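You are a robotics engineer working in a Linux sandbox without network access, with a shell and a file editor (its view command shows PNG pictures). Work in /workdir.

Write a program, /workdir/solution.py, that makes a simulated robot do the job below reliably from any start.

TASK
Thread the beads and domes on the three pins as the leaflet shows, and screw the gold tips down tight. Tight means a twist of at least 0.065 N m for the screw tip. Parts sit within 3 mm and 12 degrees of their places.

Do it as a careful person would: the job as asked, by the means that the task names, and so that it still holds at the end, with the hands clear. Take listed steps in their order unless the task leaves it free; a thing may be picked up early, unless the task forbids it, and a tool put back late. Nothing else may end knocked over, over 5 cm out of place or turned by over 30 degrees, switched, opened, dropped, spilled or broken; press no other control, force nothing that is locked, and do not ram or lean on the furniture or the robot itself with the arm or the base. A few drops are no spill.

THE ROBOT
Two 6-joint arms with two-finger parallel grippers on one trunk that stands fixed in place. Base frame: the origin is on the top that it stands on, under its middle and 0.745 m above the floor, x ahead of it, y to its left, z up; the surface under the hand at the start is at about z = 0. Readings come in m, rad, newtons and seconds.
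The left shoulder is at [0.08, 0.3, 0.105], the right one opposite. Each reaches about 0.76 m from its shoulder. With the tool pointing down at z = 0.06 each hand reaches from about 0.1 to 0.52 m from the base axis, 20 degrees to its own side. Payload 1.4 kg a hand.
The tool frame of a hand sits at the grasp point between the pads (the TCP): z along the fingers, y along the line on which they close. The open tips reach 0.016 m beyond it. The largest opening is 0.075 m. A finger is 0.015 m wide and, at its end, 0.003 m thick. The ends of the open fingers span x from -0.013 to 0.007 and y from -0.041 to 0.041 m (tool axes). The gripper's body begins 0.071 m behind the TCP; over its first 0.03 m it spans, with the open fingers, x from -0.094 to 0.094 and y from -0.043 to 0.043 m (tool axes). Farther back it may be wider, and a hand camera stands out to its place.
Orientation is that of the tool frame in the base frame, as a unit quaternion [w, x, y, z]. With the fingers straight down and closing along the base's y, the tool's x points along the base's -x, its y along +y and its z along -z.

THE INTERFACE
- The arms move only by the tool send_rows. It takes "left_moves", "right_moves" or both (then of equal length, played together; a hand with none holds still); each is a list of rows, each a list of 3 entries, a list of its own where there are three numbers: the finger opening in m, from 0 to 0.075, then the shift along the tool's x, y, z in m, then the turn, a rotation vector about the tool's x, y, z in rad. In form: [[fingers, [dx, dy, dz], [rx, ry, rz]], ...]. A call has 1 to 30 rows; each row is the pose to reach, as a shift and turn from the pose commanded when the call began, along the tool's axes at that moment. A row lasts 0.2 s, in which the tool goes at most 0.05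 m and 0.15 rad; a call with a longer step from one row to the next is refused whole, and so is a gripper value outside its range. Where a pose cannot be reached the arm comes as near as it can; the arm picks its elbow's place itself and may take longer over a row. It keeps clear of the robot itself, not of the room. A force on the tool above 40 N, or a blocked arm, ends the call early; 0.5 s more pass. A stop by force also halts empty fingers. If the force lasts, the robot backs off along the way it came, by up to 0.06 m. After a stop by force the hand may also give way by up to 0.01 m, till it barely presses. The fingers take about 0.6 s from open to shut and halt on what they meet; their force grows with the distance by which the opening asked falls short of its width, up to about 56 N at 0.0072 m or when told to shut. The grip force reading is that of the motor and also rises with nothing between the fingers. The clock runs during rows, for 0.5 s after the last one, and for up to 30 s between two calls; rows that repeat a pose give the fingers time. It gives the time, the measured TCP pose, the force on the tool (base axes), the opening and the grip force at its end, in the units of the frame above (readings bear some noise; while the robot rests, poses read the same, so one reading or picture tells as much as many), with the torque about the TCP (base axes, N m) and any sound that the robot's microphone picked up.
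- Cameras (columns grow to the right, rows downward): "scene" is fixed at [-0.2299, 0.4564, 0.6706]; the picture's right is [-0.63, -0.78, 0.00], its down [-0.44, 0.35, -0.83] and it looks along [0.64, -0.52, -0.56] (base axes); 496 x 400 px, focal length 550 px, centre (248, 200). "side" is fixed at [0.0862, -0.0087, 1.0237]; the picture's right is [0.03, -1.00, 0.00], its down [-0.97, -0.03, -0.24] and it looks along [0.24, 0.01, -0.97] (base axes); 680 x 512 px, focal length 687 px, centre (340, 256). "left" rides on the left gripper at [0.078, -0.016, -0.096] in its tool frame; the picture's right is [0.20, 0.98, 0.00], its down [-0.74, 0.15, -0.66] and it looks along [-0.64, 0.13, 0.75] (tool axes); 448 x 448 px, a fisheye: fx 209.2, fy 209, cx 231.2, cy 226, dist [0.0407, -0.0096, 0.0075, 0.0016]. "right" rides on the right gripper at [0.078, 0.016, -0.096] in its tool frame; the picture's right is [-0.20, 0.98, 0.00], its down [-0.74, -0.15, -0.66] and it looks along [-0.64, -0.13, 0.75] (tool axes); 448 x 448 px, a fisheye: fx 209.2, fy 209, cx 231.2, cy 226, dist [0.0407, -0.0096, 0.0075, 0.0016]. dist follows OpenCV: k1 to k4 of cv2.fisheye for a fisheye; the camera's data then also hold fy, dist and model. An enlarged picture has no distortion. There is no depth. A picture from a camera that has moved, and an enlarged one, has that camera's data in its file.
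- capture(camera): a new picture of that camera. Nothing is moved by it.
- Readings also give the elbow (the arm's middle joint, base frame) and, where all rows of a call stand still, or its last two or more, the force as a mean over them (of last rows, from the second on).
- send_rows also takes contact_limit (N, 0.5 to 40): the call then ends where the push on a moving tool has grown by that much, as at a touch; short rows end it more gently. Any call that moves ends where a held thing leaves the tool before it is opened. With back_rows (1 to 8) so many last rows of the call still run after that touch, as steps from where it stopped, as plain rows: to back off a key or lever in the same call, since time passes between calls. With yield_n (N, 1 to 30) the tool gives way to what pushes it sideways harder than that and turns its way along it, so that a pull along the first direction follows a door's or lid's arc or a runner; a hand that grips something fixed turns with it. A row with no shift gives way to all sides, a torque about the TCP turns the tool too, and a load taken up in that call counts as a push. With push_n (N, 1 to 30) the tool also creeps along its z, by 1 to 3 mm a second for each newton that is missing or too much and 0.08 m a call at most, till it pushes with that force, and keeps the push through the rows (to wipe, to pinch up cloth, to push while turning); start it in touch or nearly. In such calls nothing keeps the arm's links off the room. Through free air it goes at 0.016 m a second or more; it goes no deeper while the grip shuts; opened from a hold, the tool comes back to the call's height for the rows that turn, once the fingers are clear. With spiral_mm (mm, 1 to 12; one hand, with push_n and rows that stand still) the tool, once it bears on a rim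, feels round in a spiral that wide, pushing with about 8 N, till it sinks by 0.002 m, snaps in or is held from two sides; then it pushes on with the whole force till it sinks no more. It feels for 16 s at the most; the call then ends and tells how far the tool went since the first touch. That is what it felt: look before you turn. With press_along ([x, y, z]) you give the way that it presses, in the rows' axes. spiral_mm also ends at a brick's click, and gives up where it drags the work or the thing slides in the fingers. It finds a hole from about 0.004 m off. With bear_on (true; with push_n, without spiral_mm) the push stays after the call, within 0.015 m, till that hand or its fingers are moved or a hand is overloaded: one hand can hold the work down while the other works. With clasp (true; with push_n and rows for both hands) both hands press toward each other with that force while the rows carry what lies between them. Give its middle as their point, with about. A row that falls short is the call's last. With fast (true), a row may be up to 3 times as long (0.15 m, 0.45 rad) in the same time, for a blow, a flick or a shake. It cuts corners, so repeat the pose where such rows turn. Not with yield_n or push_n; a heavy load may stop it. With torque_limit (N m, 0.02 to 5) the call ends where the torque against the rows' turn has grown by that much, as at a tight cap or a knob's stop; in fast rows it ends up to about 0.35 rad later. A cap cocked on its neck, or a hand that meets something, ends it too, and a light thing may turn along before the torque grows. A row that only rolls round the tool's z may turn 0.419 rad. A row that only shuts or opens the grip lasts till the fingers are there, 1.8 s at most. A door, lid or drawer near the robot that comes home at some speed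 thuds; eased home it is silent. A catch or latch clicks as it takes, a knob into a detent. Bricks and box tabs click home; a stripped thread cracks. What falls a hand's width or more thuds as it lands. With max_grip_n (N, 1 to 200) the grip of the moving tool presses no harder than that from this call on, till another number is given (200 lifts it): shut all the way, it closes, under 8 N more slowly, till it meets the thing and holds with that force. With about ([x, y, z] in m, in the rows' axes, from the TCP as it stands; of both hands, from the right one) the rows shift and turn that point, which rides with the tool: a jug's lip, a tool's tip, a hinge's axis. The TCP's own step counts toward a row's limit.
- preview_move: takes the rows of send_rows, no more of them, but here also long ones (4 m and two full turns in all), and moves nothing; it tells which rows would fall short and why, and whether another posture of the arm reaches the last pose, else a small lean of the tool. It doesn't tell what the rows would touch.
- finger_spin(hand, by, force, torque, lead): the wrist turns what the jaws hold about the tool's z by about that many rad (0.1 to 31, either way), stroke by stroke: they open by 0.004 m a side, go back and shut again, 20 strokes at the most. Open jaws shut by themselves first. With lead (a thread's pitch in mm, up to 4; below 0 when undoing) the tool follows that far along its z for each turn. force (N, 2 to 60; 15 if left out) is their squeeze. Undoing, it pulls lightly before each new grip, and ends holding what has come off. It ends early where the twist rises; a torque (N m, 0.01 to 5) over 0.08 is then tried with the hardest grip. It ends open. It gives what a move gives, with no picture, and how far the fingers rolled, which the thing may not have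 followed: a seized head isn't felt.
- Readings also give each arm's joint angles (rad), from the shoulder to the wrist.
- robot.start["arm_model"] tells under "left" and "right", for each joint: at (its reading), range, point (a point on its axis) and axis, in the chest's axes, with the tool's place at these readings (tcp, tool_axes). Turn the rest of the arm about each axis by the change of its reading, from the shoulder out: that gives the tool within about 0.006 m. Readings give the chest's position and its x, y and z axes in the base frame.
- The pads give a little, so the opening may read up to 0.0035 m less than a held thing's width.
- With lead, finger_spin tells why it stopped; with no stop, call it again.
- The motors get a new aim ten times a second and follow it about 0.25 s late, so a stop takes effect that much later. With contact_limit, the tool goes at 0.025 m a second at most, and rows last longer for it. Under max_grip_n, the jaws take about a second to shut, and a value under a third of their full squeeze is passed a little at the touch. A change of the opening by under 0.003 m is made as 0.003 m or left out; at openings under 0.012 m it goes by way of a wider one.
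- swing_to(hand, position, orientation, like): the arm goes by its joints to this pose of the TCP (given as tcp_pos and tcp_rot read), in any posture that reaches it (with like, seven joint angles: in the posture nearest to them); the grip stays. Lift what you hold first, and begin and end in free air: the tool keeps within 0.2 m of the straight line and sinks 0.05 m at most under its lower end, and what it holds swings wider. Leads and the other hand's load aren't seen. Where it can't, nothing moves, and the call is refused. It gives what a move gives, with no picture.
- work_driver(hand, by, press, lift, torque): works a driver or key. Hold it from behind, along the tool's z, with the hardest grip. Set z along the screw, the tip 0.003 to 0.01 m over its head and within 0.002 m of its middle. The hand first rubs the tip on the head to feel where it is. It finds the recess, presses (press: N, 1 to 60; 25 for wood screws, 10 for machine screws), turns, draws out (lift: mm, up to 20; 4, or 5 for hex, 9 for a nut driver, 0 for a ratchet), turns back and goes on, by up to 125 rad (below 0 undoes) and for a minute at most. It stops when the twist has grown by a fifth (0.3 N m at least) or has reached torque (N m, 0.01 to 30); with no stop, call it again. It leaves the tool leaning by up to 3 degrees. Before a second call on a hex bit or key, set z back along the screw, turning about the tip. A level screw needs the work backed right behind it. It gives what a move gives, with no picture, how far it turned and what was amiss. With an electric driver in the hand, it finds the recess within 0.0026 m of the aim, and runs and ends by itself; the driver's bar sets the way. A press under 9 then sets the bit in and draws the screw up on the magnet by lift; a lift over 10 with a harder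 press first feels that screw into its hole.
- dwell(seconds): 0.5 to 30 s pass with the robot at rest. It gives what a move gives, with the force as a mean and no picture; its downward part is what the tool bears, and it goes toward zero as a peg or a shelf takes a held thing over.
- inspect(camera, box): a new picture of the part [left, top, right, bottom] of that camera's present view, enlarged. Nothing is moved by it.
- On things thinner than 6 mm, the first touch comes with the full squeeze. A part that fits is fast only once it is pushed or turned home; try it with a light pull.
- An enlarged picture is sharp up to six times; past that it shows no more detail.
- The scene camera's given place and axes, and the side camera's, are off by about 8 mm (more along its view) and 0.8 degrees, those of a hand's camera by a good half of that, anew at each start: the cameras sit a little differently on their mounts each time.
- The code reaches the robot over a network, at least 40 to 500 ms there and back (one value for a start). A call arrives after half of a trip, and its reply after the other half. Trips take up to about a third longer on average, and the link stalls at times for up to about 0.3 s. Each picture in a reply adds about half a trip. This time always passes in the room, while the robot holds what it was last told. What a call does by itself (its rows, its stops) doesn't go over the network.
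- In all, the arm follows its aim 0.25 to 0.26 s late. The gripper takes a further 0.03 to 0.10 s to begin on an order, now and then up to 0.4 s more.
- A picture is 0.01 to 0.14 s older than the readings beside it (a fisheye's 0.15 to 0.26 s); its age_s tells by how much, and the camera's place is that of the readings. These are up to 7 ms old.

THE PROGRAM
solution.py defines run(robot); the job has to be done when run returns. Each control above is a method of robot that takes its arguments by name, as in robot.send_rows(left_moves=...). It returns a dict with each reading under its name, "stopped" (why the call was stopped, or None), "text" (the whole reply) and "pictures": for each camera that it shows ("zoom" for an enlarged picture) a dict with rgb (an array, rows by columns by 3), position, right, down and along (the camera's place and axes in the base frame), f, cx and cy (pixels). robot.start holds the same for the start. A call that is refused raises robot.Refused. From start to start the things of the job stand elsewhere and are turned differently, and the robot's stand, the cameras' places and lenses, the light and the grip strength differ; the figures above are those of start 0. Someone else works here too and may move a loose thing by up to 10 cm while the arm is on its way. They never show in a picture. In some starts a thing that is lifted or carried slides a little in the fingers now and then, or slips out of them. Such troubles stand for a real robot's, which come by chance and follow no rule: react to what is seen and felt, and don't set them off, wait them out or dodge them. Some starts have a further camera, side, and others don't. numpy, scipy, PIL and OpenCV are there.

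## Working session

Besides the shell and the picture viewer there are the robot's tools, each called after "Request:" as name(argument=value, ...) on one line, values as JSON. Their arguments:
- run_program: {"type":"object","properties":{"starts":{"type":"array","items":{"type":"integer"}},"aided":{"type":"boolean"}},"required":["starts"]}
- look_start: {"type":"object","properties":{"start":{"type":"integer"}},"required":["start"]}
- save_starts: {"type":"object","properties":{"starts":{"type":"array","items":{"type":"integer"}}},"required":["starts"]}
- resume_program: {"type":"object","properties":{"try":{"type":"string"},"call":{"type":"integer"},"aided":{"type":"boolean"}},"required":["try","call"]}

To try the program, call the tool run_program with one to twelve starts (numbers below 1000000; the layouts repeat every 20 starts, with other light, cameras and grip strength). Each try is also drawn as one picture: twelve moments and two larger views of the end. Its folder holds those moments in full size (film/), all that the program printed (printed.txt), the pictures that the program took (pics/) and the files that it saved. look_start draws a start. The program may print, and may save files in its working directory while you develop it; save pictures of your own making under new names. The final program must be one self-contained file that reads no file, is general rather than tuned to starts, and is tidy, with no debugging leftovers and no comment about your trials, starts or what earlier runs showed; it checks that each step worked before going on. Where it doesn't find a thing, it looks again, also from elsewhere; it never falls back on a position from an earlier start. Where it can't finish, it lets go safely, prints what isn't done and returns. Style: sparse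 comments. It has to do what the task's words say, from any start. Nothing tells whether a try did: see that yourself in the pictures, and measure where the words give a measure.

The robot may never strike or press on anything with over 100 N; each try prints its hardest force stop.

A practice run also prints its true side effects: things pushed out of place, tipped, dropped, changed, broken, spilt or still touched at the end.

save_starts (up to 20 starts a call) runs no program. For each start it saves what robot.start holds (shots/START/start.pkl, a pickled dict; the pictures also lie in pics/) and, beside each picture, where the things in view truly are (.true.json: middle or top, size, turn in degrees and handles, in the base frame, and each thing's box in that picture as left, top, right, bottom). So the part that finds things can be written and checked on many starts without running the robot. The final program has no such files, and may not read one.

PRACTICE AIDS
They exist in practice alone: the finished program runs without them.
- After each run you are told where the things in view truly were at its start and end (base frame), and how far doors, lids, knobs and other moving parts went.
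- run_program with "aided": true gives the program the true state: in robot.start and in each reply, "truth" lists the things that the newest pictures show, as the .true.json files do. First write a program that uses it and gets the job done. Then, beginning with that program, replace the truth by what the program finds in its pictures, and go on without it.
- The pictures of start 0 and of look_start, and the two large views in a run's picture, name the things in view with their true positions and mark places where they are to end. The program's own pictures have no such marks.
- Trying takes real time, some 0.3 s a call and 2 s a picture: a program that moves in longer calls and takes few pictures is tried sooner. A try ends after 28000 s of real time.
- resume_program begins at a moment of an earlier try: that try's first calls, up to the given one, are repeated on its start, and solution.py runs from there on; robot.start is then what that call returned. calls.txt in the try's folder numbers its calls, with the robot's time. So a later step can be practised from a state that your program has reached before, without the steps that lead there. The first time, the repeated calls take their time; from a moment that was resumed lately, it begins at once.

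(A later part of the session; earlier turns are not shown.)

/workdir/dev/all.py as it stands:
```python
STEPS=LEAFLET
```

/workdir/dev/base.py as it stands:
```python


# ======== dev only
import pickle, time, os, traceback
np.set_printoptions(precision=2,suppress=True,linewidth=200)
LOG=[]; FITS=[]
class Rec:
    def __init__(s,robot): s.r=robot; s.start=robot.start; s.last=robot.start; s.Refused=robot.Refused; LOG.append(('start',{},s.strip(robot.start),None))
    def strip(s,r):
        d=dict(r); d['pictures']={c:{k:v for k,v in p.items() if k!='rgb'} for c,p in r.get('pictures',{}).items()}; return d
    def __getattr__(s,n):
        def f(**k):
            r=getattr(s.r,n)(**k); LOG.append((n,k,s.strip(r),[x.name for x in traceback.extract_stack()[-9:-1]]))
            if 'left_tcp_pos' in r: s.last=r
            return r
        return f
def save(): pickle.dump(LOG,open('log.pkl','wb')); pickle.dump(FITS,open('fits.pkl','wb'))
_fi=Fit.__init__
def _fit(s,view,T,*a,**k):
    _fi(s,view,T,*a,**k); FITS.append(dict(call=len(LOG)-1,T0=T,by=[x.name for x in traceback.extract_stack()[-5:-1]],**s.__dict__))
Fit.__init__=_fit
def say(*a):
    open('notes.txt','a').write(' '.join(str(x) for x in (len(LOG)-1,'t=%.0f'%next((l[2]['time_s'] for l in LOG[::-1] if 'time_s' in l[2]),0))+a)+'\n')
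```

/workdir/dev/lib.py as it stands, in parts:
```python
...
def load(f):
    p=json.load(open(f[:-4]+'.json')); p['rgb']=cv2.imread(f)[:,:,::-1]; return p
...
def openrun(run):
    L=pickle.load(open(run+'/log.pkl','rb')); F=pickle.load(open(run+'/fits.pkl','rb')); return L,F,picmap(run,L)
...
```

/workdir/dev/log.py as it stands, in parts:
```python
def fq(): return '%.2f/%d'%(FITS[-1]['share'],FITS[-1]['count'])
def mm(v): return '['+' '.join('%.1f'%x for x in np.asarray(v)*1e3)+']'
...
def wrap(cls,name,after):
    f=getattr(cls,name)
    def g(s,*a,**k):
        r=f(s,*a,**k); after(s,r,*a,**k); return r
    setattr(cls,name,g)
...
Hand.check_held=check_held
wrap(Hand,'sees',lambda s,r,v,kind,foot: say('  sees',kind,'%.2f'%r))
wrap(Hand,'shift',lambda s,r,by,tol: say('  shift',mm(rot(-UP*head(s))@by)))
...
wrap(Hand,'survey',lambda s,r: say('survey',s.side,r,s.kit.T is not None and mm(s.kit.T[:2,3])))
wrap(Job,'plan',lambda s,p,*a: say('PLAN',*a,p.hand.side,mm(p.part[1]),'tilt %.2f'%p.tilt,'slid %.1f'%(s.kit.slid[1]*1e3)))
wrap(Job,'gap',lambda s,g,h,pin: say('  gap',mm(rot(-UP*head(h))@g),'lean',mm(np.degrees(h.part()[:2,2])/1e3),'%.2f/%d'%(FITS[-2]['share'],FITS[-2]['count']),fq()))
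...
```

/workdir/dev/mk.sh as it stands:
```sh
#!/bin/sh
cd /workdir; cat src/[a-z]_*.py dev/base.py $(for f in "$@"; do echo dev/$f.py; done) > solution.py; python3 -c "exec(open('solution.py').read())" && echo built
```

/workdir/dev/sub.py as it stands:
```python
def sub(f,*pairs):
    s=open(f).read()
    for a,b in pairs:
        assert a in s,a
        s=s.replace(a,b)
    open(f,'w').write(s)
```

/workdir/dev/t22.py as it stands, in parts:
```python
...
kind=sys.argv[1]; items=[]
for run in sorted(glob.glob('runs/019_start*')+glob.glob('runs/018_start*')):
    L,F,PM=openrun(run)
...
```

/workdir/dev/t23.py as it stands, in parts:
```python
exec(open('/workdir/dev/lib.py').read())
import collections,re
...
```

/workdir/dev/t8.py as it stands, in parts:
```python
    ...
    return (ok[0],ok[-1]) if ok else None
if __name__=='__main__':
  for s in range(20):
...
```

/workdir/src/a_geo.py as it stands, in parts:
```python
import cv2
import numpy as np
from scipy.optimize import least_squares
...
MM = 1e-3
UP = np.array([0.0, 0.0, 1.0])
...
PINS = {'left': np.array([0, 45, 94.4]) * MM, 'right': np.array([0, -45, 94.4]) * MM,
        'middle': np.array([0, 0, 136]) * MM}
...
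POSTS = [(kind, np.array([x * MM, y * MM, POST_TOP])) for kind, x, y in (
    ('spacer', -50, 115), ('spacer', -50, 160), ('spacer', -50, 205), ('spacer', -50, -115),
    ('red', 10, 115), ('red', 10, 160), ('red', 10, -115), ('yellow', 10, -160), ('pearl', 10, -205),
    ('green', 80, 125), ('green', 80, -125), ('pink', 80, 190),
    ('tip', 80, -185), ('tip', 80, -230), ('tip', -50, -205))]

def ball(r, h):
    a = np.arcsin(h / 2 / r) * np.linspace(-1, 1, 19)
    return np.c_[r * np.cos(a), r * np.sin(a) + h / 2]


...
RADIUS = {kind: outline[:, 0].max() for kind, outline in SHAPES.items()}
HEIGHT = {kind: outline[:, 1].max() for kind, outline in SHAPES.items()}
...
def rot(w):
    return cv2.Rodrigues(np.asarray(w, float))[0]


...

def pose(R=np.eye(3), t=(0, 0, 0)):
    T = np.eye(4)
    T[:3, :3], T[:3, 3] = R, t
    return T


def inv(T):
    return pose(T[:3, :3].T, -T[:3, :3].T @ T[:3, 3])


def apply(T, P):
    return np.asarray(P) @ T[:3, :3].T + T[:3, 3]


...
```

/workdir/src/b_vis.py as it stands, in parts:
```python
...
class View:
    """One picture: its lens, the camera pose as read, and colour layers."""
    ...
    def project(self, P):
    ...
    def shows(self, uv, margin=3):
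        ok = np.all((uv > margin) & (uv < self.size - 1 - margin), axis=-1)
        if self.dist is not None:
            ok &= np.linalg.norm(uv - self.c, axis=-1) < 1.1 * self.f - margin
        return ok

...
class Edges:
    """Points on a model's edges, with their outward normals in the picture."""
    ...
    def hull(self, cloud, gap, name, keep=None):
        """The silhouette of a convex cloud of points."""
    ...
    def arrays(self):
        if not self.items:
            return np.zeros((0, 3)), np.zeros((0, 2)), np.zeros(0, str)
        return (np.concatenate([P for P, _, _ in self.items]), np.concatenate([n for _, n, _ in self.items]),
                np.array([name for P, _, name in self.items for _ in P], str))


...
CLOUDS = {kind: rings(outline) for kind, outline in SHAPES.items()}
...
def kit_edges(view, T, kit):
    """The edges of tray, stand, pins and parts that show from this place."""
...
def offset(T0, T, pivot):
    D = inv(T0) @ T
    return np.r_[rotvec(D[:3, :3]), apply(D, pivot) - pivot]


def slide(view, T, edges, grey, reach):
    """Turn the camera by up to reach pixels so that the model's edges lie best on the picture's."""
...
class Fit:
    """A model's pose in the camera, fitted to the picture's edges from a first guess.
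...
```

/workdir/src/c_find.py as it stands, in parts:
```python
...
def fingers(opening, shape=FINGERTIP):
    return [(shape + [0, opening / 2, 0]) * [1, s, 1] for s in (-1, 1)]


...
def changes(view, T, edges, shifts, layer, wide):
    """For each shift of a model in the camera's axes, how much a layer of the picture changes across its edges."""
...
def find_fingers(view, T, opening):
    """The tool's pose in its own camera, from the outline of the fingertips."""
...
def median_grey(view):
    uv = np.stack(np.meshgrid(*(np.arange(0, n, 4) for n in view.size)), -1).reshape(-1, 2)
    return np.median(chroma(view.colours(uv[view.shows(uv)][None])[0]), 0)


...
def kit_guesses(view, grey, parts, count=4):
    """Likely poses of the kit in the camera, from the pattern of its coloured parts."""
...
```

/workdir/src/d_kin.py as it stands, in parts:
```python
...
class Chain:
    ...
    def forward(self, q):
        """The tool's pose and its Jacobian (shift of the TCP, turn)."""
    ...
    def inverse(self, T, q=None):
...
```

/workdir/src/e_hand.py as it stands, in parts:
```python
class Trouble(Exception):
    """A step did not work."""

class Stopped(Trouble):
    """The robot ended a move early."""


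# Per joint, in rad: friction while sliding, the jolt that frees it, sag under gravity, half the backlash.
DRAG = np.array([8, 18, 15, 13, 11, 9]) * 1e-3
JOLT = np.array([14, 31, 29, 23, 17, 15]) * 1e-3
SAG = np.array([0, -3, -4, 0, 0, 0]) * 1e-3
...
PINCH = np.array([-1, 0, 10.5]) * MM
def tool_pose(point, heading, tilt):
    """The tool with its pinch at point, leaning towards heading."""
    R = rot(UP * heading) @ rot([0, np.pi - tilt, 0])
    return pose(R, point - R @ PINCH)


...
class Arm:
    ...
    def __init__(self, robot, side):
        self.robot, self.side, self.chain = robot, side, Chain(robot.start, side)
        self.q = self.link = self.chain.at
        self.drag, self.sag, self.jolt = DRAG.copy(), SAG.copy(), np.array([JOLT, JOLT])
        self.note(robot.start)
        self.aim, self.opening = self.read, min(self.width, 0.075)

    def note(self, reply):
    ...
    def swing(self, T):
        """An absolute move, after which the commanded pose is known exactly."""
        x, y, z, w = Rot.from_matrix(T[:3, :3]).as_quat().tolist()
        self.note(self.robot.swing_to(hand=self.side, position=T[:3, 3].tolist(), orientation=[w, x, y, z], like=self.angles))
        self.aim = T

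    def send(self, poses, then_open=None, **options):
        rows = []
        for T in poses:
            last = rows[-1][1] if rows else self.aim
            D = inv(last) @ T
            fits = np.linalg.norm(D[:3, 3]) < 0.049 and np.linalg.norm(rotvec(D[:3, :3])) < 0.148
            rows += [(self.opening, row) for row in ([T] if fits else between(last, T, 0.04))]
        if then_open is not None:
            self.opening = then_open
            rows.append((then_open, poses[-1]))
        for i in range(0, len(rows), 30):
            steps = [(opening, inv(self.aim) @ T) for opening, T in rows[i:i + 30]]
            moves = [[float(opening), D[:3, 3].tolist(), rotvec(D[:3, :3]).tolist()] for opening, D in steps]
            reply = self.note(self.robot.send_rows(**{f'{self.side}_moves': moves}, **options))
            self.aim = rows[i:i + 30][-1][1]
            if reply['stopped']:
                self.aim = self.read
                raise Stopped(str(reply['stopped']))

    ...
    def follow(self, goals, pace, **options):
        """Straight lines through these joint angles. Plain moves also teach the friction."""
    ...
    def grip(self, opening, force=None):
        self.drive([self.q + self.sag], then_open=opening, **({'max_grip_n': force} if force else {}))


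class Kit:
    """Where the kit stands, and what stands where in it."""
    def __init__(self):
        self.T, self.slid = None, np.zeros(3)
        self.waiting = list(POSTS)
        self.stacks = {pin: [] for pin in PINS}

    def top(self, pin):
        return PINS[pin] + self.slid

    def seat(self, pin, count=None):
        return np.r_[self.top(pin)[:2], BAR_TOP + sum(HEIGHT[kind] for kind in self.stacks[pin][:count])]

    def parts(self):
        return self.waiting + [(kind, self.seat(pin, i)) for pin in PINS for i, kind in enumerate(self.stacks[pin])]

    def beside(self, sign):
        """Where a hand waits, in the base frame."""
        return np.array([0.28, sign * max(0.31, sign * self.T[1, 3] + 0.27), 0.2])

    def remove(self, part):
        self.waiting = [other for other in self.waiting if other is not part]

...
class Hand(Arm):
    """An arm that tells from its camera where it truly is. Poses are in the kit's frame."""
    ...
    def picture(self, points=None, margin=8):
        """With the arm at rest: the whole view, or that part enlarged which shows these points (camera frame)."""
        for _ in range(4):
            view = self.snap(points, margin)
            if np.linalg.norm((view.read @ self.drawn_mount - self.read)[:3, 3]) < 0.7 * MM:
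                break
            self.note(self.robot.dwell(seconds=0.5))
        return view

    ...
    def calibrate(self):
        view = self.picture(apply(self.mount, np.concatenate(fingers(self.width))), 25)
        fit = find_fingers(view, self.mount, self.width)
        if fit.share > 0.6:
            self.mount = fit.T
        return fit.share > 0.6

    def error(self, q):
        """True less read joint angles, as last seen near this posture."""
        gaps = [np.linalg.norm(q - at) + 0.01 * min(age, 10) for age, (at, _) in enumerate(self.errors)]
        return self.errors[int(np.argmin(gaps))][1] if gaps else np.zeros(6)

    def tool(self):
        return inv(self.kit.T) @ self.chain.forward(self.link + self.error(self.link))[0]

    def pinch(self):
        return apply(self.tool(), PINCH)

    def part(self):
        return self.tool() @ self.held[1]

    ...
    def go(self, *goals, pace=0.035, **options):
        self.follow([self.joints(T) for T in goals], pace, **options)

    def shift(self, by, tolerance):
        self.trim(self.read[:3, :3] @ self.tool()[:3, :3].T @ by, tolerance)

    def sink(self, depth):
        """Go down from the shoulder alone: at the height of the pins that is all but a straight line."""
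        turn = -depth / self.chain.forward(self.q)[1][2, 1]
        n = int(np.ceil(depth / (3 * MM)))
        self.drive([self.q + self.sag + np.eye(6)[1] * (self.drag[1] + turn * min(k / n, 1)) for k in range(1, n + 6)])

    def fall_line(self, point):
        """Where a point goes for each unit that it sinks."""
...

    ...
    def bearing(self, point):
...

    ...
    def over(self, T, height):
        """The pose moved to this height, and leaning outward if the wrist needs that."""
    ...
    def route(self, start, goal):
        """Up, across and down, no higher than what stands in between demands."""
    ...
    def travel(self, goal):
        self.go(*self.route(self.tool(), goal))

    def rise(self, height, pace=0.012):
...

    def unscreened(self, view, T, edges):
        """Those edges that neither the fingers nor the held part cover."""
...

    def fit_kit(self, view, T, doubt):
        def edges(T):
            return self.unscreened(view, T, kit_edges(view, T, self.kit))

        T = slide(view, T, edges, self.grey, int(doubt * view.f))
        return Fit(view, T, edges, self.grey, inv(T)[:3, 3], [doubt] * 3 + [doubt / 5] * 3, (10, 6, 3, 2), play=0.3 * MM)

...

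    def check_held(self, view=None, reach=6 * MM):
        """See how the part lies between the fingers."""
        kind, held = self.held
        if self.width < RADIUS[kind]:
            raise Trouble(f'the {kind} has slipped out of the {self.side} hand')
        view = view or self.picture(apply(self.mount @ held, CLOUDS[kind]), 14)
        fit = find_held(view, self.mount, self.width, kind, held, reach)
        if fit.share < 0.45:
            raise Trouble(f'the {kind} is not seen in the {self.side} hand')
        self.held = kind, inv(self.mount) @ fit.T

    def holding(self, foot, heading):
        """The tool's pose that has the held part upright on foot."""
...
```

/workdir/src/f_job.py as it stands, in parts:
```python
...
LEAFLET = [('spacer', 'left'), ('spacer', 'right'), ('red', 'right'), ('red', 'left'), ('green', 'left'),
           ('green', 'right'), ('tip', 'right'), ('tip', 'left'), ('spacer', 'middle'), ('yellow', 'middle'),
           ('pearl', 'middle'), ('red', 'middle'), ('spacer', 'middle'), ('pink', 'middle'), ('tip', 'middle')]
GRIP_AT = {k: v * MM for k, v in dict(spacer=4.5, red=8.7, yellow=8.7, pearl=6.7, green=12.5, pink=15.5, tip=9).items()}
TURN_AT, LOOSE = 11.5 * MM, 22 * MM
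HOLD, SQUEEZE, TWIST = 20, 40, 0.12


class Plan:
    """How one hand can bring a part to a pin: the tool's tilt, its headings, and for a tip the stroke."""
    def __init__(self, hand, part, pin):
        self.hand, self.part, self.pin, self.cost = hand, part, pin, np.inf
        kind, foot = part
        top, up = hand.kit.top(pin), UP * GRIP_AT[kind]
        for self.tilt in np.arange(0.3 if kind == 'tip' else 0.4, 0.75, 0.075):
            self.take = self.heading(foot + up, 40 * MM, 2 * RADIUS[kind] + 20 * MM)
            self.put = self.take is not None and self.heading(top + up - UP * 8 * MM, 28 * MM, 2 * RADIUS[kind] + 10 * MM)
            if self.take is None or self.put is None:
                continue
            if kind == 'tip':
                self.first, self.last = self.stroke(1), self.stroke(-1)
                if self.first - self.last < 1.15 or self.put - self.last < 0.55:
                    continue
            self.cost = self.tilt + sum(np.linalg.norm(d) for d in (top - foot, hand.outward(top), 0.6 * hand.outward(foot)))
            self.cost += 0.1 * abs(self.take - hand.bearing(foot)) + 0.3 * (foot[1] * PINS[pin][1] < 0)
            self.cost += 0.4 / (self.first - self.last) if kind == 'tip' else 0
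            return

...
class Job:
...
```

```bash
cd /workdir && cat > dev/t26.py <<'EOF'
exec(open('/workdir/dev/lib.py').read())
import collections
def mk(f,L):
    kit=Kit(); kit.T=f['K']; kit.slid=f['kslid']; kit.stacks=f['stacks']; kit.waiting=[p for p in POSTS if any(np.allclose(p[1],w[1]) for w in f['waiting'])]
    h=Hand.__new__(Hand); h.kit=kit; h.mount=f['mount']; h.width=f['width']; h.held=f['held']; h.tool=lambda:f['tool']; return h
def sees2(self, view, kind, foot):
    def edges(T):
        e = Edges(view, T)
        e.hull(CLOUDS[kind] + foot, 2, kind, lambda P: (P[:, 2] > foot[2] + 2 * MM))
        return self.unscreened(view, T, e.arrays())
    T=self.mount @ inv(self.tool())
    f=Fit(view, T, edges, None, foot, [1e-5] * 3 + [0.5 * MM] * 3, (4,2), score=any_change, floor=0.1)
    P,n,_=edges(T)
    if len(P)<10 or view.shows(view.project(apply(T,P))).mean()<0.9: return None
    g=np.arange(-2,3)*0.35*MM; sh=np.stack(np.meshgrid(g,g,[0]),-1).reshape(-1,3)
    c=np.linalg.norm(changes(view,T,edges,sh,tint,max(1.2,view.f/400)),axis=-1)
    c2=np.linalg.norm(changes(view,T,edges,sh,chroma,max(1.2,view.f/400)),axis=-1)
    return f.share,np.tanh(5*c).mean(1).max(),np.percentile(c,25,axis=1).max(),np.percentile(c2,25,axis=1).max()
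if __name__=='__main__':
  R=collections.defaultdict(list)
  for run in sorted(glob.glob('runs/019_start*')):
    L,F,PM=openrun(run); done=set()
    for f in F:
        if 'tool' in f and f['share']>0.6 and f['held'] and 'gap' in L[f['call']][3]:
            key=sum(len(v) for v in f['stacks'].values())
            if key in done: continue
            done.add(key); kind,pin=LEAFLET[key]; h=mk(f,L); v=View(load(PM[f['call']])); st=f['stacks'][pin]
            if st: R[st[-1],1].append(sees2(h,v,st[-1],h.kit.seat(pin,len(st)-1)))
            if kind not in('tip',): R[kind,0].append(sees2(h,v,kind,h.kit.seat(pin)))
  for k in sorted(R):
    a=np.array([x for x in R[k] if x])
    if len(a): print(k,len(a),'min',a.min(0),'med',np.median(a,0),'max',a.max(0))
EOF
python3 dev/t26.py
```

```text
Traceback (most recent call last):
  File "/workdir/dev/t26.py", line 27, in <module>
    done.add(key); kind,pin=LEAFLET[key]; h=mk(f,L); v=View(load(PM[f['call']])); st=f['stacks'][pin]
                                                                 ~~^^^^^^^^^^^
KeyError: 40
```

```bash
cd /workdir && sed -i "s/PM\[f\['call'\]\]/PM[max(i for i in PM if i<=f['call'])]/" dev/t26.py && python3 dev/t26.py
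```

```text
('green', 0) 21 min [0.03 0.12 0.01 0.  ] med [0.06 0.14 0.01 0.  ] max [0.1  0.22 0.01 0.01]
('green', 1) 16 min [0.69 0.9  0.26 0.25] med [0.86 0.94 0.35 0.29] max [0.94 0.96 0.41 0.34]
('pearl', 0) 4 min [0.19 0.33 0.01 0.01] med [0.21 0.37 0.01 0.01] max [0.25 0.38 0.03 0.02]
('pearl', 1) 4 min [0.66 0.66 0.09 0.02] med [0.85 0.71 0.11 0.03] max [0.89 0.78 0.12 0.05]
('pink', 0) 4 min [0.15 0.32 0.01 0.  ] med [0.24 0.33 0.01 0.01] max [0.27 0.37 0.01 0.01]
('pink', 1) 4 min [0.79 0.94 0.34 0.33] med [0.84 0.95 0.38 0.36] max [0.86 0.95 0.4  0.39]
('red', 0) 28 min [0.05 0.11 0.01 0.  ] med [0.1  0.27 0.01 0.01] max [0.24 0.39 0.02 0.02]
('red', 1) 25 min [0.68 0.91 0.33 0.32] med [0.86 0.93 0.38 0.37] max [0.9  0.95 0.43 0.42]
('spacer', 0) 33 min [0.   0.12 0.01 0.  ] med [0.1  0.29 0.01 0.01] max [0.24 0.43 0.03 0.02]
('spacer', 1) 32 min [0.67 0.78 0.17 0.13] med [0.83 0.84 0.23 0.21] max [0.91 0.9  0.49 0.48]
('yellow', 0) 4 min [0.2  0.39 0.01 0.01] med [0.23 0.44 0.02 0.01] max [0.29 0.48 0.03 0.03]
('yellow', 1) 4 min [0.79 0.84 0.18 0.16] med [0.83 0.85 0.24 0.17] max [0.84 0.86 0.25 0.17]
```

```bash
cd /workdir && cat > dev/t27.py <<'EOF'
exec(open('/workdir/dev/lib.py').read())
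for run in sorted(glob.glob('runs/%s_start*'%sys.argv[1])):
    L,F,PM=openrun(run); last=L[0][2]; tot=0; o=''; tq=[]
    for n,k,r,st in L[1:]:
        if 'torque_limit' in k:
            h='left' if 'left_moves' in k else 'right'; d=r[h+'_joint angles'][6]-last[h+'_joint angles'][6]; tot+=d
            if r['stopped']: o+=' %.1f(+%.2f tq %.2f F%.0f)'%(tot,d,np.median(tq)-r[h+'_wrist_torque'][2],r[h+'_finger_force'])
            else: tq.append(r[h+'_wrist_torque'][2])
        if 'pick' in st and tot: print(run[-8:],len(tq),o); tot=0; o=''; tq=[]
        if 'time_s' in r: last=r
    if tot: print(run[-8:],len(tq),o)
EOF
python3 dev/t27.py 019
```

```text
9_start0 14  39.0(+0.69 tq 0.23 F33) 39.8(+0.79 tq 0.25 F32) 40.7(+0.93 tq 0.22 F30) 41.1(+0.38 tq 0.27 F33)
9_start0 14  38.7(+0.44 tq 0.21 F34) 39.2(+0.50 tq 0.24 F32)
9_start2 14  38.8(+0.43 tq 0.20 F37) 39.0(+0.20 tq 0.27 F40)
9_start2 14  38.7(+0.34 tq 0.18 F38) 39.0(+0.28 tq 0.26 F38)
9_start3 14  38.8(+0.28 tq 0.26 F36) 38.9(+0.16 tq 0.20 F35)
9_start3 14  38.6(+0.23 tq 0.20 F34) 38.8(+0.29 tq 0.24 F33)
9_start5 14  39.0(+0.64 tq 0.15 F34) 39.8(+0.78 tq 0.24 F34) 40.7(+0.90 tq 0.21 F33) 41.6(+0.94 tq 0.20 F34) 42.6(+0.95 tq 0.22 F33) 43.5(+0.96 tq 0.18 F33) 44.5(+0.96 tq 0.22 F33) 45.4(+0.94 tq 0.21 F33) 46.3(+0.91 tq 0.21 F32) 47.5(+1.18 tq 0.21 F33) 47.7(+0.17 tq 0.20 F34)
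9_start5 15  39.7(+1.71 tq 0.21 F33) 40.5(+0.75 tq 0.24 F33) 41.3(+0.84 tq 0.22 F33) 42.2(+0.83 tq 0.24 F33) 43.0(+0.88 tq 0.21 F33) 43.5(+0.42 tq 0.11 F13)
9_start6 14  38.8(+0.29 tq 0.19 F38) 38.9(+0.16 tq 0.20 F37)
9_start6 14  38.5(+0.25 tq 0.24 F37) 38.7(+0.14 tq 0.21 F38)
9_start6 15  39.1(+0.77 tq 0.16 F42) 39.2(+0.11 tq 0.27 F39)
9_start7 14  38.8(+0.26 tq 0.24 F32) 39.0(+0.25 tq 0.27 F33)
9_start7 14  38.8(+0.39 tq 0.22 F30) 38.9(+0.14 tq 0.22 F31)
9_start7 14  39.1(+0.62 tq 0.19 F33) 39.3(+0.17 tq 0.25 F32)
9_start8 13  38.5(+2.80 tq 0.15 F33) 38.7(+0.21 tq 0.25 F32)
9_start8 14  38.5(+0.20 tq 0.24 F32) 38.8(+0.27 tq 0.18 F33)
9_start8 14  39.0(+0.48 tq 0.16 F35) 39.1(+0.16 tq 0.26 F34)
9_start9 14  38.7(+0.27 tq 0.26 F38) 38.8(+0.15 tq 0.27 F37)
9_start9 14  38.5(+0.17 tq 0.26 F38) 38.6(+0.13 tq 0.27 F38)
9_start9 14  39.1(+0.65 tq 0.22 F37) 39.3(+0.17 tq 0.26 F39)
```

```bash
cd /workdir && cp -r src old/src_v1 && python3 - <<'EOF'
exec(open('dev/sub.py').read())
open('src/c_find.py','a').write('''

def fit_kit(view, T, edges, grey, doubt):
    T = slide(view, T, edges, grey, int(doubt * view.f))
    return Fit(view, T, edges, grey, inv(T)[:3, 3], [doubt] * 3 + [doubt / 5] * 3, (10, 6, 3, 2), play=0.3 * MM)


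def find_kit(view, edges, grey, parts, guesses=()):
    """The kit anywhere in the view, or None."""
    fits = [fit_kit(view, T, edges, grey, 0.08) for T in (*guesses, *kit_guesses(view, grey, parts))]
    return max((f for f in fits if f.share > 0.5 and f.count > 100), key=lambda f: f.count, default=None)
''')
sub('src/a_geo.py',('''def pose(R''','''def yaw_of(T):
    return np.arctan2(T[1, 0], T[0, 0])


def pose(R'''))
s=open('src/e_hand.py').read()
a=s.index('    def fit_kit(self'); b=s.index('    def check_held(')
s=s[:a]+'''    def edges(self, view):
        return lambda T: self.unscreened(view, T, kit_edges(view, T, self.kit))

    def adopt(self, fit):
        tool = inv(fit.T) @ self.mount
        distance, error = self.nearest(self.link)
        if self.kit.T is None or np.linalg.norm((tool - self.tool())[:2, 3]) > (15 + 20 * distance) * MM:
            self.kit.put(self.chain.forward(self.link + error)[0], tool)
        self.errors.insert(0, (self.link, self.chain.inverse(self.kit.T @ tool, self.link) - self.link))
        self.kit.slid[1] += fit.slid

    def survey(self):
        view, guesses = self.picture(), []
        if self.kit.T is not None:
            guesses = [self.expected() @ pose(t=(x, y, 0)) for x in (-0.02, 0, 0.02) for y in (-0.02, 0, 0.02)]
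        fit = find_kit(view, self.edges(view), self.grey, self.kit.parts(), guesses)
        if fit:
            self.adopt(fit)
        return fit is not None

    def look(self, points=None, doubt=0.12):
        """Take the hand's true pose from a picture of the kit, enlarged around these points."""
        view = self.picture(None if points is None else apply(self.expected(), points))
        fit = fit_kit(view, self.expected(), self.edges(view), self.grey, doubt)
        if fit.share < 0.6 and self.survey():
            fit = max(fit, fit_kit(view, self.expected(), self.edges(view), self.grey, 0.015), key=lambda f: f.count)
        if fit.share < 0.45 or fit.count < 60:
            raise Trouble(f'the {self.side} hand has lost sight of the kit')
        self.adopt(fit)
        return view

    def sees(self, kind, foot, view=None):
        """Whether such a part stands upright at this place."""
        view = view or self.picture(apply(self.expected(), CLOUDS[kind] + foot), 40)

        def edges(T):
            e = Edges(view, T)
            e.hull(CLOUDS[kind] + foot, 2, kind, lambda P: P[:, 2] > foot[2] + 2 * MM)
            return self.unscreened(view, T, e.arrays())

        fit = Fit(view, self.expected(), edges, None, foot, [1e-5] * 3 + [0.5 * MM] * 3, (5, 2), score=any_change, floor=0.1)
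        return fit.share > 0.48 and np.linalg.norm(offset(self.expected(), fit.T, foot)[3:]) < 2 * MM

'''+s[b:]
open('src/e_hand.py','w').write(s)
sub('src/e_hand.py',
('''class Stopped(Trouble):
    """The robot ended a move early."""
''','''class Stopped(Trouble):
    """The robot ended a move early."""


class Missing(Trouble):
    """A part is not where it was expected."""
'''),
('''        self.aim, self.opening = self.read, min(self.width, 0.075)
''','''        self.aim, self.opening, self.in_step = self.read, min(self.width, 0.075), False
'''),
('''        self.aim = T

''','''        self.aim, self.in_step = T, True

'''),
('''            if reply['stopped']:
                self.aim = self.read
''','''            self.in_step &= 'out of reach' not in reply['text']
            if reply['stopped']:
                self.aim, self.in_step = self.read, False
'''),
('''        self.T, self.slid = None, np.zeros(3)
''','''        self.T, self.yaw, self.slid = None, None, np.zeros(3)
'''),
('''    def top(self, pin):
''','''    def put(self, in_base, in_kit):
        """Place the kit from a tool's pose in both frames. A fresh yaw from a fixed camera is truer than the tool's."""
        R = rot(UP * (yaw_of(in_base @ inv(in_kit)) if self.yaw is None else self.yaw))
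        self.T, self.yaw = pose(R, (in_base[:3, 3] - R @ in_kit[:3, 3]) * [1, 1, 0]), None

    def top(self, pin):
'''),
('< 0.7 * MM:\n                break','< 1.5 * MM:\n                break'),
('''    def error(self, q):
        """True less read joint angles, as last seen near this posture."""
        gaps = [np.linalg.norm(q - at) + 0.01 * min(age, 10) for age, (at, _) in enumerate(self.errors)]
        return self.errors[int(np.argmin(gaps))][1] if gaps else np.zeros(6)
''','''    def nearest(self, q):
        """How far off the nearest posture is that was seen, and there the true less the read joint angles."""
        seen = [(np.linalg.norm(q - at) + 0.01 * min(age, 10), error) for age, (at, error) in enumerate(self.errors)]
        return min(seen, key=lambda s: s[0], default=(np.inf, np.zeros(6)))

    def error(self, q):
        return self.nearest(q)[1]
'''),
('''    def pinch(self):
''','''    def expected(self):
        return self.mount @ inv(self.tool())

    def pinch(self):
'''),
('''        if self.width < RADIUS[kind]:
            raise Trouble(''','''        if self.width < RADIUS[kind]:
            raise Missing('''),
)
EOF
sed -n '/^class Job/,$p' src/f_job.py | head -5
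```

```text
class Job:
    def __init__(self, robot):
        self.robot, self.kit, self.active = robot, Kit(), None
        self.hands = [Hand(robot, side, self.kit) for side in ('left', 'right')]
```

```bash
cd /workdir && python3 - <<'EOF'
exec(open('/workdir/dev/lib.py').read())
for s in (5,0,2,3):
    L,F,PM=openrun('runs/019_start%d'%s); p=None; o=[]
    for i,l in enumerate(L):
        if 'time_s' in l[2] and 'right_moves' in l[1] and i>200:
            q=(l[2]['left_tcp_pos'])
            if q!=p: o.append((i,q)); p=q
    print(s,o[:8])
L,F,PM=openrun('runs/019_start6')
for i,l in enumerate(L):
    if l[0]=='swing_to': print(i,l[1]['hand'],np.array(l[1]['position'])*1e3,np.array(l[2][l[1]['hand']+'_tcp_pos'])*1e3,l[2]['time_s'],next(L[k][2]['time_s'] for k in range(i-1,-1,-1) if 'time_s' in L[k][2]), l[2]['stopped'])
print(L[5][2]['text'][:1500])
EOF
```

```text
5 [(202, [0.2745, 0.3104, 0.2092]), (215, [0.2744, 0.3104, 0.2092]), (253, [0.2746, 0.3103, 0.2091])]
0 [(215, [0.276, 0.3077, 0.2118]), (256, [0.276, 0.3077, 0.2117]), (270, [0.2759, 0.3077, 0.2117]), (310, [0.2758, 0.3077, 0.2117]), (322, [0.2758, 0.3077, 0.2116]), (350, [0.2757, 0.3077, 0.2116]), (355, [0.2759, 0.3076, 0.2115]), (356, [0.276, 0.3076, 0.2115])]
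2 [(201, [0.276, 0.3103, 0.2067]), (254, [0.2759, 0.3103, 0.2067]), (264, [0.2759, 0.3103, 0.2066]), (307, [0.2758, 0.3104, 0.2066]), (343, [0.2758, 0.3104, 0.2065]), (356, [0.2757, 0.3104, 0.2065]), (381, [0.2759, 0.3103, 0.2064]), (386, [0.2759, 0.3102, 0.2064])]
3 [(201, [0.2757, 0.3115, 0.2083]), (202, [0.2757, 0.3116, 0.2083]), (203, [0.2757, 0.3115, 0.2083]), (204, [0.2757, 0.3116, 0.2083]), (206, [0.2757, 0.3115, 0.2083]), (207, [0.2757, 0.3116, 0.2083]), (209, [0.2757, 0.3115, 0.2083]), (226, [0.2756, 0.3115, 0.2083])]
1 left [295.55 300.9  229.52] [298.6 300.6 237.4] 1.2 0.0 None
6 right [ 295.55 -300.9   229.52] [ 296.8 -300.1  237.3] 8.3 7.2 None
275 right [ 305.3 -312.9  210.5] [ 305.4 -312.4  210.3] 475.8 475.0 None
381 right [ 310.5 -312.   208.5] [ 310.4 -311.5  208.5] 740.6 739.8 None
641 right [ 298.  -313.5  208.9] [ 298.  -313.   208.9] 1189.7 1189.0 None
time_s: 7.2
left_tcp_pos: [0.2729, 0.3105, 0.2047]
left_tcp_rot: [0.134, -0.032, 0.99, -0.011]
left_wrist_force: [-0.3, -1.1, 0.5]
left_mean force: [-0.24, -1.05, 1.52]
left_wrist_torque: [0.06, -0.05, 0.02]
left_grip_width: 0.0351
left_finger_force: 0.0
left_joint angles: [-0.073, -0.248, 0.0, 1.707, 1.415, 1.539, -0.003]
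left_elbow: [0.0151, 0.2971, 0.3608]
right_tcp_pos: [0.3981, -0.2946, 0.124]
right_tcp_rot: [-0.006, 0.002, 1.0, 0.005]
right_wrist_force: [0.1, 0.3, -0.5]
right_mean force: [0.11, -0.08, 0.07]
right_wrist_torque: [-0.01, 0.01, -0.01]
right_grip_width: 0.0751
right_finger_force: 0.1
right_joint angles: [0.009, 0.443, 0.0, 1.286, 1.422, 1.559, 0.012]
right_elbow: [0.1931, -0.299, 0.343]
left joints allow a turn about the tool's z of: [2.269, -2.269]
chest position: [-0.0, 0.0002, 0.1049]
chest axes: [[1.0, 0.0, 0.0], [0.0, 1.0, 0.0], [0.0, 0.0, 1.0]]
```

```bash
cd /workdir && python3 - <<'EOF'
s=open('src/f_job.py').read()
s=s[:s.index('class Job:')]+'''class Job:
    """Each stage of a step checks its own work and gives the stage that comes next."""

    def __init__(self, robot):
        self.robot, self.kit, self.plan = robot, Kit(), None
        self.hands = [Hand(robot, side, self.kit) for side in ('left', 'right')]

    def begin(self):
        for camera in ('scene', 'side'):
            if self.kit.yaw is None and camera in self.robot.start['pictures']:
                view = View(self.robot.start['pictures'][camera])
                fit = find_kit(view, lambda T: kit_edges(view, T, self.kit), median_grey(view), self.kit.parts())
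                self.kit.yaw = yaw_of(view.read @ fit.T) if fit else None
        for hand in self.hands:
            hand.swing(tool_pose(np.array([0.30, 0.3 * hand.sign, 0.22]), -0.2 * hand.sign, 0.35))
            hand.opening = 0.035
            self.search(hand)

    def search(self, hand):
        for x, y, heading, tilt in LOOKOUTS:
            lookout = tool_pose(np.array([x, y * hand.sign, 0.22]), heading * hand.sign, tilt)
            hand.follow([hand.chain.inverse(lookout)], 0.035)
            if hand.calibrate() and hand.survey():
                return self.park(hand)
        raise Trouble(f'the {hand.side} hand does not find the kit')

    def park(self, hand):
        point = apply(inv(self.kit.T), self.kit.beside(hand.sign))
        hand.travel(tool_pose(point, hand.bearing(point), 0.3))
        if not hand.in_step:
            hand.swing(hand.aim)

    def back_off(self, hand):
        if not hand.carries():
            hand.held = None
            hand.grip(hand.opening or hand.width + 10 * MM)
        hand.rise(min(hand.pinch()[2] + 35 * MM, 0.19), pace=0.005)
        self.park(hand)

    def choose(self, kind, pin):
        plans = [Plan(hand, part, pin) for part in self.kit.waiting if part[0] == kind for hand in self.hands]
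        plan = min(plans, key=lambda p: p.cost, default=None)
        if plan is None or plan.cost == np.inf:
            raise Trouble(f'no {NAMES[kind]} is within reach')
        if self.plan and self.plan.hand is not plan.hand:
            self.park(self.plan.hand)
            # A stop of one arm also resets the pose commanded to the other.
            plan.hand.swing(plan.hand.aim)
        return plan

    def finds(self, hand, kind, foot):
        """Whether the part shows at this place, from here or else from either side."""
        here = hand.tool()
        hand.look()
        if hand.sees(kind, foot):
            return True
        for turn in (0.6, -0.6):
            hand.go(*hand.route(hand.tool(), tool_pose(apply(here, PINCH) + UP * 10 * MM, hand.bearing(foot) + turn, 0.4))[:2])
            hand.look()
            if hand.sees(kind, foot):
                hand.travel(here)
                hand.look()
                return True
        return False

    def centre(self, hand, point, heading, tolerance):
        """Bring the pinch to a point; tolerance is along the pads, across them and in height. Gives the first miss."""
        misses = []
        while len(misses) < 6:
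            hand.look(doubt=0.06)
            misses.append(hand.pinch() - point)
            if np.all(np.abs(rot(-UP * heading) @ misses[-1]) < np.array(tolerance) * MM):
                return misses[0]
            if np.linalg.norm(misses[-1]) > (12 if len(misses) == 1 else 6) * MM:
                break
            hand.shift(-misses[-1], 0.7 * MM)
        raise Trouble(f'the {hand.side} hand does not settle on its aim')

    def pick(self, plan):
        hand, (kind, foot) = plan.hand, plan.part
        point = foot + UP * GRIP_AT[kind]
        hand.opening = 2 * RADIUS[kind] + 20 * MM
        hand.travel(tool_pose(point + UP * 40 * MM, plan.take, plan.tilt))
        if not self.finds(hand, kind, foot):
            raise Trouble(f'the {NAMES[kind]} is not on its post')
        hand.go(tool_pose(point + UP * MM, plan.take, plan.tilt), pace=0.01)
        self.centre(hand, point, plan.take, (1.5, 1.2, 2))
        hand.grip(0, HOLD)
        if abs(hand.width - 2 * RADIUS[kind] + MM) > 2.5 * MM:
            raise Trouble(f'the fingers did not close on the {NAMES[kind]}')
        hand.look(doubt=0.03)
        self.kit.remove(plan.part)
        hand.held = kind, inv(hand.tool()) @ pose(rot(UP * plan.take), foot)
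        return self.thread

    def gap(self, hand, pin):
        """The held part's foot from the pin's end, both seen in one close view."""
        view = hand.look(np.r_[apply(hand.part(), CLOUDS[hand.held[0]]), [self.kit.top(pin) * [1, 1, 0] + UP * 0.02]], 0.03)
        hand.check_held(view)
        return hand.part()[:3, 3] - self.kit.top(pin)

    def align(self, hand, pin, heading, bias):
        """Bring the held part to where it will sink onto the pin. Gives its height over the pin's end."""
        hand.go(hand.holding(self.kit.top(pin) + bias + UP * 6 * MM, heading), pace=0.005)
        for _ in range(9):
            gap = self.gap(hand, pin) - bias
            fall = hand.fall_line(self.kit.top(pin))
            if np.hypot(*hand.part()[:2, 2]) > 0.07 or np.hypot(*gap[:2]) > 8 * MM:
                break
            if np.linalg.norm(gap + gap[2] * fall) < 0.7 * MM and gap[2] < 8 * MM:
                return gap[2]
            hand.shift(-gap - np.clip(gap[2], 3 * MM, 6 * MM) * fall, 0.35 * MM)
        raise Trouble(f'the {hand.side} hand does not settle over the {pin} pin')

    def thread(self, plan):
        hand, pin, (kind, foot), sign = plan.hand, plan.pin, plan.part, 0
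        hand.rise(foot[2] + GRIP_AT[kind] + 30 * MM, pace=0.005)
        hand.check_held()
        hand.travel(hand.holding(self.kit.top(pin) + UP * 20 * MM, plan.put))
        for aside in PROBES:
            hand.look()
            hand.sink(self.align(hand, pin, plan.put, sign * rot(UP * plan.put) @ aside) + 9 * MM)
            gap = self.gap(hand, pin)
            if gap[2] > -(3.5 if kind == 'tip' else 5) * MM:
                hand.sink(8 * MM)
                gap = self.gap(hand, pin)
            if gap[2] < -2.9 * MM and np.hypot(*gap[:2]) < 2.5 * MM:
                return self.screw if kind == 'tip' else self.leave
            # The foot rests on the pin's end: if it seems high there, it truly is farther out than it seems.
            sign = sign or (-1 if gap[2] > -0.9 * MM else 1)
            hand.rise(hand.pinch()[2] - gap[2] + 18 * MM, pace=0.005)
        raise Trouble(f'the {NAMES[kind]} does not go on the {pin} pin')

    def twist(self, plan, goal):
        """One stroke on the tip. True if the twist stopped it."""
        hand, roll, stopped = plan.hand, plan.hand.q[5], False
        hand.held = None
        try:
            hand.go(goal, torque_limit=TWIST)
        except Stopped as stop:
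            if 'torque' not in str(stop):
                raise
            stopped = True
        plan.turned += hand.q[5] - roll
        hand.grip(LOOSE)
        return stopped

    def screw(self, plan):
        hand, pin, lead, stops = plan.hand, plan.pin, np.zeros(3), 0
        if hand.held:
            self.twist(plan, hand.holding(np.r_[self.kit.top(pin)[:2], hand.part()[2, 3] - 2 * MM], plan.last))
        else:
            hand.opening = LOOSE
            hand.travel(tool_pose(self.kit.seat(pin) + UP * 45 * MM, plan.first, plan.tilt))
        hand.look()
        most = plan.turned + 1.6 * THREAD
        while plan.turned < most:
            point = self.kit.seat(pin) + UP * TURN_AT
            hand.go(tool_pose(point + lead, plan.first, plan.tilt))
            lead -= 0.4 * self.centre(hand, point, plan.first, (2.5, 2.2, 2.5))
            hand.grip(0, SQUEEZE if plan.turned < 1.2 * THREAD else 1.5 * SQUEEZE)
            if hand.width < 10 * MM:
                raise Trouble(f'the fingers did not close on the tip on the {pin} pin')
            aside = rot(UP * (plan.last - plan.first)) @ (hand.pinch() - point)
            stops = stops + 1 if self.twist(plan, tool_pose(point + aside - UP * MM, plan.last, plan.tilt)) else 0
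            if stops >= (2 if plan.turned > 0.8 * THREAD else 4):
                return self.leave
        raise Trouble(f'the tip on the {pin} pin does not get tight')

    def leave(self, plan):
        hand, pin, kind = plan.hand, plan.pin, plan.part[0]
        hand.grip(2 * RADIUS[kind] + 12 * MM)
        hand.held, seat = None, self.kit.seat(pin)
        hand.rise(max(self.kit.top(pin)[2], seat[2] + HEIGHT[kind]) + 25 * MM)
        return None if self.finds(hand, kind, seat) else self.trace

    def trace(self, plan):
        """Look for a part that has left the fingers, on its pin and on its post."""
        hand, pin, (kind, foot) = plan.hand, plan.pin, plan.part
        hand.opening = 2 * RADIUS[kind] + 20 * MM
        hand.travel(hand.over(tool_pose(self.kit.top(pin), plan.put, plan.tilt), PINS[pin][2] + 40 * MM))
        if any(self.finds(hand, kind, self.kit.seat(pin) + UP * lift * MM) for lift in ((3, 0) if kind == 'tip' else (0,))):
            return self.screw if kind == 'tip' else None
        hand.travel(tool_pose(foot + UP * 50 * MM, plan.take, plan.tilt))
        if not self.finds(hand, kind, foot):
            raise Trouble(f'the {NAMES[kind]} is neither on its pin nor on its post')
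        self.kit.waiting.append(plan.part)
        return self.pick

    def step(self, kind, pin):
        plan = self.plan = self.choose(kind, pin)
        stage, retries = self.pick, 4
        while stage:
            try:
                stage = stage(plan)
            except Trouble:
                if not retries:
                    raise
                retries, plan.hand.in_step = retries - 1, False
                self.back_off(plan.hand)
                self.search(plan.hand)
                if stage in (self.thread, self.leave):
                    stage = self.thread if plan.hand.held else self.trace
        self.kit.stacks[pin].append(kind)
        if not plan.hand.in_step:
            self.park(plan.hand)

    def put_back(self, plan):
        hand, foot = plan.hand, plan.part[1]
        hand.travel(hand.holding(foot + UP * 30 * MM, plan.take))
        with suppress(Trouble):
            hand.look()
            above = hand.holding(foot + UP * 12 * MM, plan.take)
            hand.go(above, pace=0.005)
            self.centre(hand, apply(above, PINCH), plan.take, (1.2, 1.2, 3))
        with suppress(Stopped):
            hand.go(hand.holding(foot + UP * 2 * MM, plan.take), pace=0.004)
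        hand.held = None

    def finish(self):
        if self.plan:
            self.back_off(self.plan.hand)
            if self.plan.hand.held:
                self.put_back(self.plan)
                self.back_off(self.plan.hand)


def run(robot):
    job, todo = Job(robot), list(LEAFLET)
    try:
        job.begin()
        while todo:
            job.step(*todo[0])
            todo.pop(0)
    except (Trouble, robot.Refused) as trouble:
        print(f'Gave up: {trouble}. Not done:', ', '.join(f'{NAMES[kind]} on the {pin} pin' for kind, pin in todo))
    try:
        job.finish()
    except (Trouble, robot.Refused) as trouble:
        print(f'The hands are not clear: {trouble}')
'''
s=s.replace('''TURN_AT, LOOSE = 11.5 * MM, 22 * MM
HOLD, SQUEEZE, TWIST = 20, 40, 0.12
''','''TURN_AT, LOOSE, THREAD = 11.5 * MM, 22 * MM, 6 * 2 * np.pi
HOLD, SQUEEZE, TWIST = 20, 40, 0.11
LOOKOUTS = [(0.25, 0.2, -0.5, 0.3), (0.3, 0.15, -0.7, 0.4), (0.24, 0.27, -0.2, 0.3)]
PROBES = np.array([(0, 0, 0), (0.8, 0, 0), (-0.8, 0, 0), (1.7, 0, 0), (0, 0.9, 0), (0, -0.9, 0), (-1.7, 0, 0)]) * MM
''').replace('''        self.hand, self.part, self.pin, self.cost = hand, part, pin, np.inf
''','''        self.hand, self.part, self.pin, self.cost, self.turned = hand, part, pin, np.inf, 0.0
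''')
open('src/f_job.py','w').write(s)
exec(open('dev/sub.py').read())
sub('src/a_geo.py',('import cv2\n','from contextlib import suppress\n\nimport cv2\n'),
('''

def ball(''','''NAMES = dict(spacer='spacer', red='red bead', yellow='yellow bead', pearl='pearl', green='green dome', pink='pink dome',
             tip='screw tip')


def ball('''))
sub('src/e_hand.py',('''

class Missing(Trouble):
    """A part is not where it was expected."""
''',''),
('''    def check_held(self''','''    def carries(self):
        return self.held is not None and self.width > RADIUS[self.held[0]]

    def check_held(self'''),
('''        if self.width < RADIUS[kind]:
            raise Missing(f'the {kind} has''','''        if not self.carries():
            raise Trouble(f'the {NAMES[kind]} has'''),
("f'the {kind} is not seen","f'the {NAMES[kind]} is not seen"),
('''        view = self.picture(apply(self.mount, np.concatenate(fingers(self.width))), 25)
        fit = find_fingers(view, self.mount, self.width)
        if fit.share > 0.6:
            self.mount = fit.T
        return fit.share > 0.6
''','''        """See once where the fingers truly are in the camera."""
        if self.mount is self.drawn_mount:
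            view = self.picture(apply(self.mount, np.concatenate(fingers(self.width))), 25)
            fit = find_fingers(view, self.mount, self.width)
            if fit.share > 0.6:
                self.mount = fit.T
        return self.mount is not self.drawn_mount
'''),
('''    def sees(self, kind, foot, view=None):''','''    def sees(self, kind, foot):'''),
('''        view = view or self.picture(apply(self.expected(), CLOUDS[kind] + foot), 40)''','''        view = self.picture(apply(self.expected(), CLOUDS[kind] + foot), 50)'''),
)
EOF
sed -n 14,30p src/a_geo.py
```

```text
TRAY = np.array([[-99.75, -269.75], [149.75, -269.75], [149.75, 269.75], [-99.75, 269.75]]) * MM
TRAY_RIM, TRAY_TOP = 6.75 * MM, 9.4 * MM
STAND = np.array([21.9, 69.9, 45]) * MM
PIN_R = 1.5 * MM
PINS = {'left': np.array([0, 45, 94.4]) * MM, 'right': np.array([0, -45, 94.4]) * MM,
        'middle': np.array([0, 0, 136]) * MM}
GEMS = [np.array([0, s * y, 46]) * MM for s in (-1, 1) for y in (12, 19, 26, 33)]
POSTS = [(kind, np.array([x * MM, y * MM, POST_TOP])) for kind, x, y in (
    ('spacer', -50, 115), ('spacer', -50, 160), ('spacer', -50, 205), ('spacer', -50, -115),
    ('red', 10, 115), ('red', 10, 160), ('red', 10, -115), ('yellow', 10, -160), ('pearl', 10, -205),
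    ('green', 80, 125), ('green', 80, -125), ('pink', 80, 190),
    ('tip', 80, -185), ('tip', 80, -230), ('tip', -50, -205))]
NAMES = dict(spacer='spacer', red='red bead', yellow='yellow bead', pearl='pearl', green='green dome', pink='pink dome',
             tip='screw tip')


def ball(r, h):
```

```bash
cd /workdir && python3 - <<'EOF'
exec(open('dev/sub.py').read())
sub('src/f_job.py',('''        hand.go(hand.holding(self.kit.top(pin) + bias + UP * 6 * MM, heading), pace=0.005)
        for _ in range(9):
            gap = self.gap(hand, pin) - bias
            fall = hand.fall_line(self.kit.top(pin))
            if np.hypot(*hand.part()[:2, 2]) > 0.07 or np.hypot(*gap[:2]) > 8 * MM:
                break
            if np.linalg.norm(gap + gap[2] * fall) < 0.7 * MM and gap[2] < 8 * MM:
                return gap[2]
            hand.shift(-gap - np.clip(gap[2], 3 * MM, 6 * MM) * fall, 0.35 * MM)
''','''        near, fall = False, hand.fall_line(self.kit.top(pin))
        for _ in range(10):
            if not near:
                hand.go(hand.holding(self.kit.top(pin) + bias + UP * 6 * MM, heading), pace=0.005)
            gap = self.gap(hand, pin) - bias
            near = np.hypot(*hand.part()[:2, 2]) < 0.07 and np.hypot(*gap[:2]) < 8 * MM
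            if near and np.linalg.norm(gap + gap[2] * fall) < 0.7 * MM and gap[2] < 8 * MM:
                return gap[2]
            if near:
                hand.shift(-gap - np.clip(gap[2], 3 * MM, 6 * MM) * fall, 0.35 * MM)
'''),
('''        return None if self.finds(hand, kind, seat) else self.trace
''','''        if not self.finds(hand, kind, seat):
            raise Trouble(f'the {NAMES[kind]} does not sit in its place on the {pin} pin')
        return None
'''))
s=open('dev/log.py').read()
s=s[:s.index('def run(robot):')]+'''def _tr(s,*a): Exception.__init__(s,*a); 'torque' in str(a) or say('TROUBLE',*a)
Trouble.__init__=_tr
wrap(Job,'step',lambda *a: save())
wrap(Kit,'put',lambda s,*a: say('KIT PUT',mm(s.T[:2,3]),'%.1f'%np.degrees(yaw_of(s.T))))
_run=run
def run(robot):
    global LEAFLET
    rb=Rec(robot); LEAFLET=STEPS
    try: _run(rb)
    except Exception: say(traceback.format_exc()[-900:]); print('CRASH')
    save()
'''
s=s.replace("wrap(Job,'plan',","wrap(Job,'choose',").replace("""say('  sees',kind,'%.2f'%r))""","""say('  sees',kind,r,fq(),mm(offset(s.expected(),FITS[-1]['T'],foot)[3:])))""").replace("lambda s,r,v,kind,foot","lambda s,r,kind,foot")
open('dev/log.py','w').write(s)
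EOF
python3 -m pyflakes --version 2>/dev/null; dev/mk.sh log all
cat > dev/t28.py <<'EOF'
src=open('/workdir/dev/t26.py').read(); exec(src[:src.index('def sees2')])
import time
run='runs/019_start11'; L,F,PM=openrun(run); f=[f for f in F if f['call']==164][-1]; h=mk(f,L); v=View(load(PM[163]))
h.grey=median_grey(View(load(run+'/pics/000_right.png'))) if os.path.exists(run+'/pics/000_right.png') else median_grey(v)
t=time.time()
for T in [h.expected() @ pose(t=(x, y, 0)) for x in (-0.02, 0, 0.02) for y in (-0.02, 0, 0.02)]+list(kit_guesses(v,h.grey,h.kit.parts())):
    g=fit_kit(v,T,h.edges(v),h.grey,0.08); print(g.share,g.count,(inv(g.T)@h.mount-h.tool())[:3,3]*1e3)
print(time.time()-t)
EOF
python3 dev/t28.py
```

```text
built
0.3186372745490982 159 [ 14.09  26.41 -16.87]
0.3503184713375796 165 [ 2.1  -7.07 -5.52]
0.802660753880266 362 [ -1.36 -30.17  -6.43]
0.4 204 [-1.25 14.73 -6.31]
0.4050632911392405 192 [ -2.8  -13.44  -4.34]
0.8093126385809313 365 [ -1.38 -30.19  -6.43]
0.3392156862745098 173 [-8.39 10.   -2.24]
0.37060041407867494 179 [ -8.3  -21.54   3.98]
0.7982261640798226 360 [ -1.39 -30.19  -6.42]
0.44395604395604393 202 [  2.14 -29.9   -1.34]
0.4357298474945534 200 [  3.12 -30.42  -0.  ]
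0.8093126385809313 365 [ -1.37 -30.18  -6.42]
0.44298245614035087 202 [  2.03 -30.05  -1.3 ]
1.2161283493041992
```

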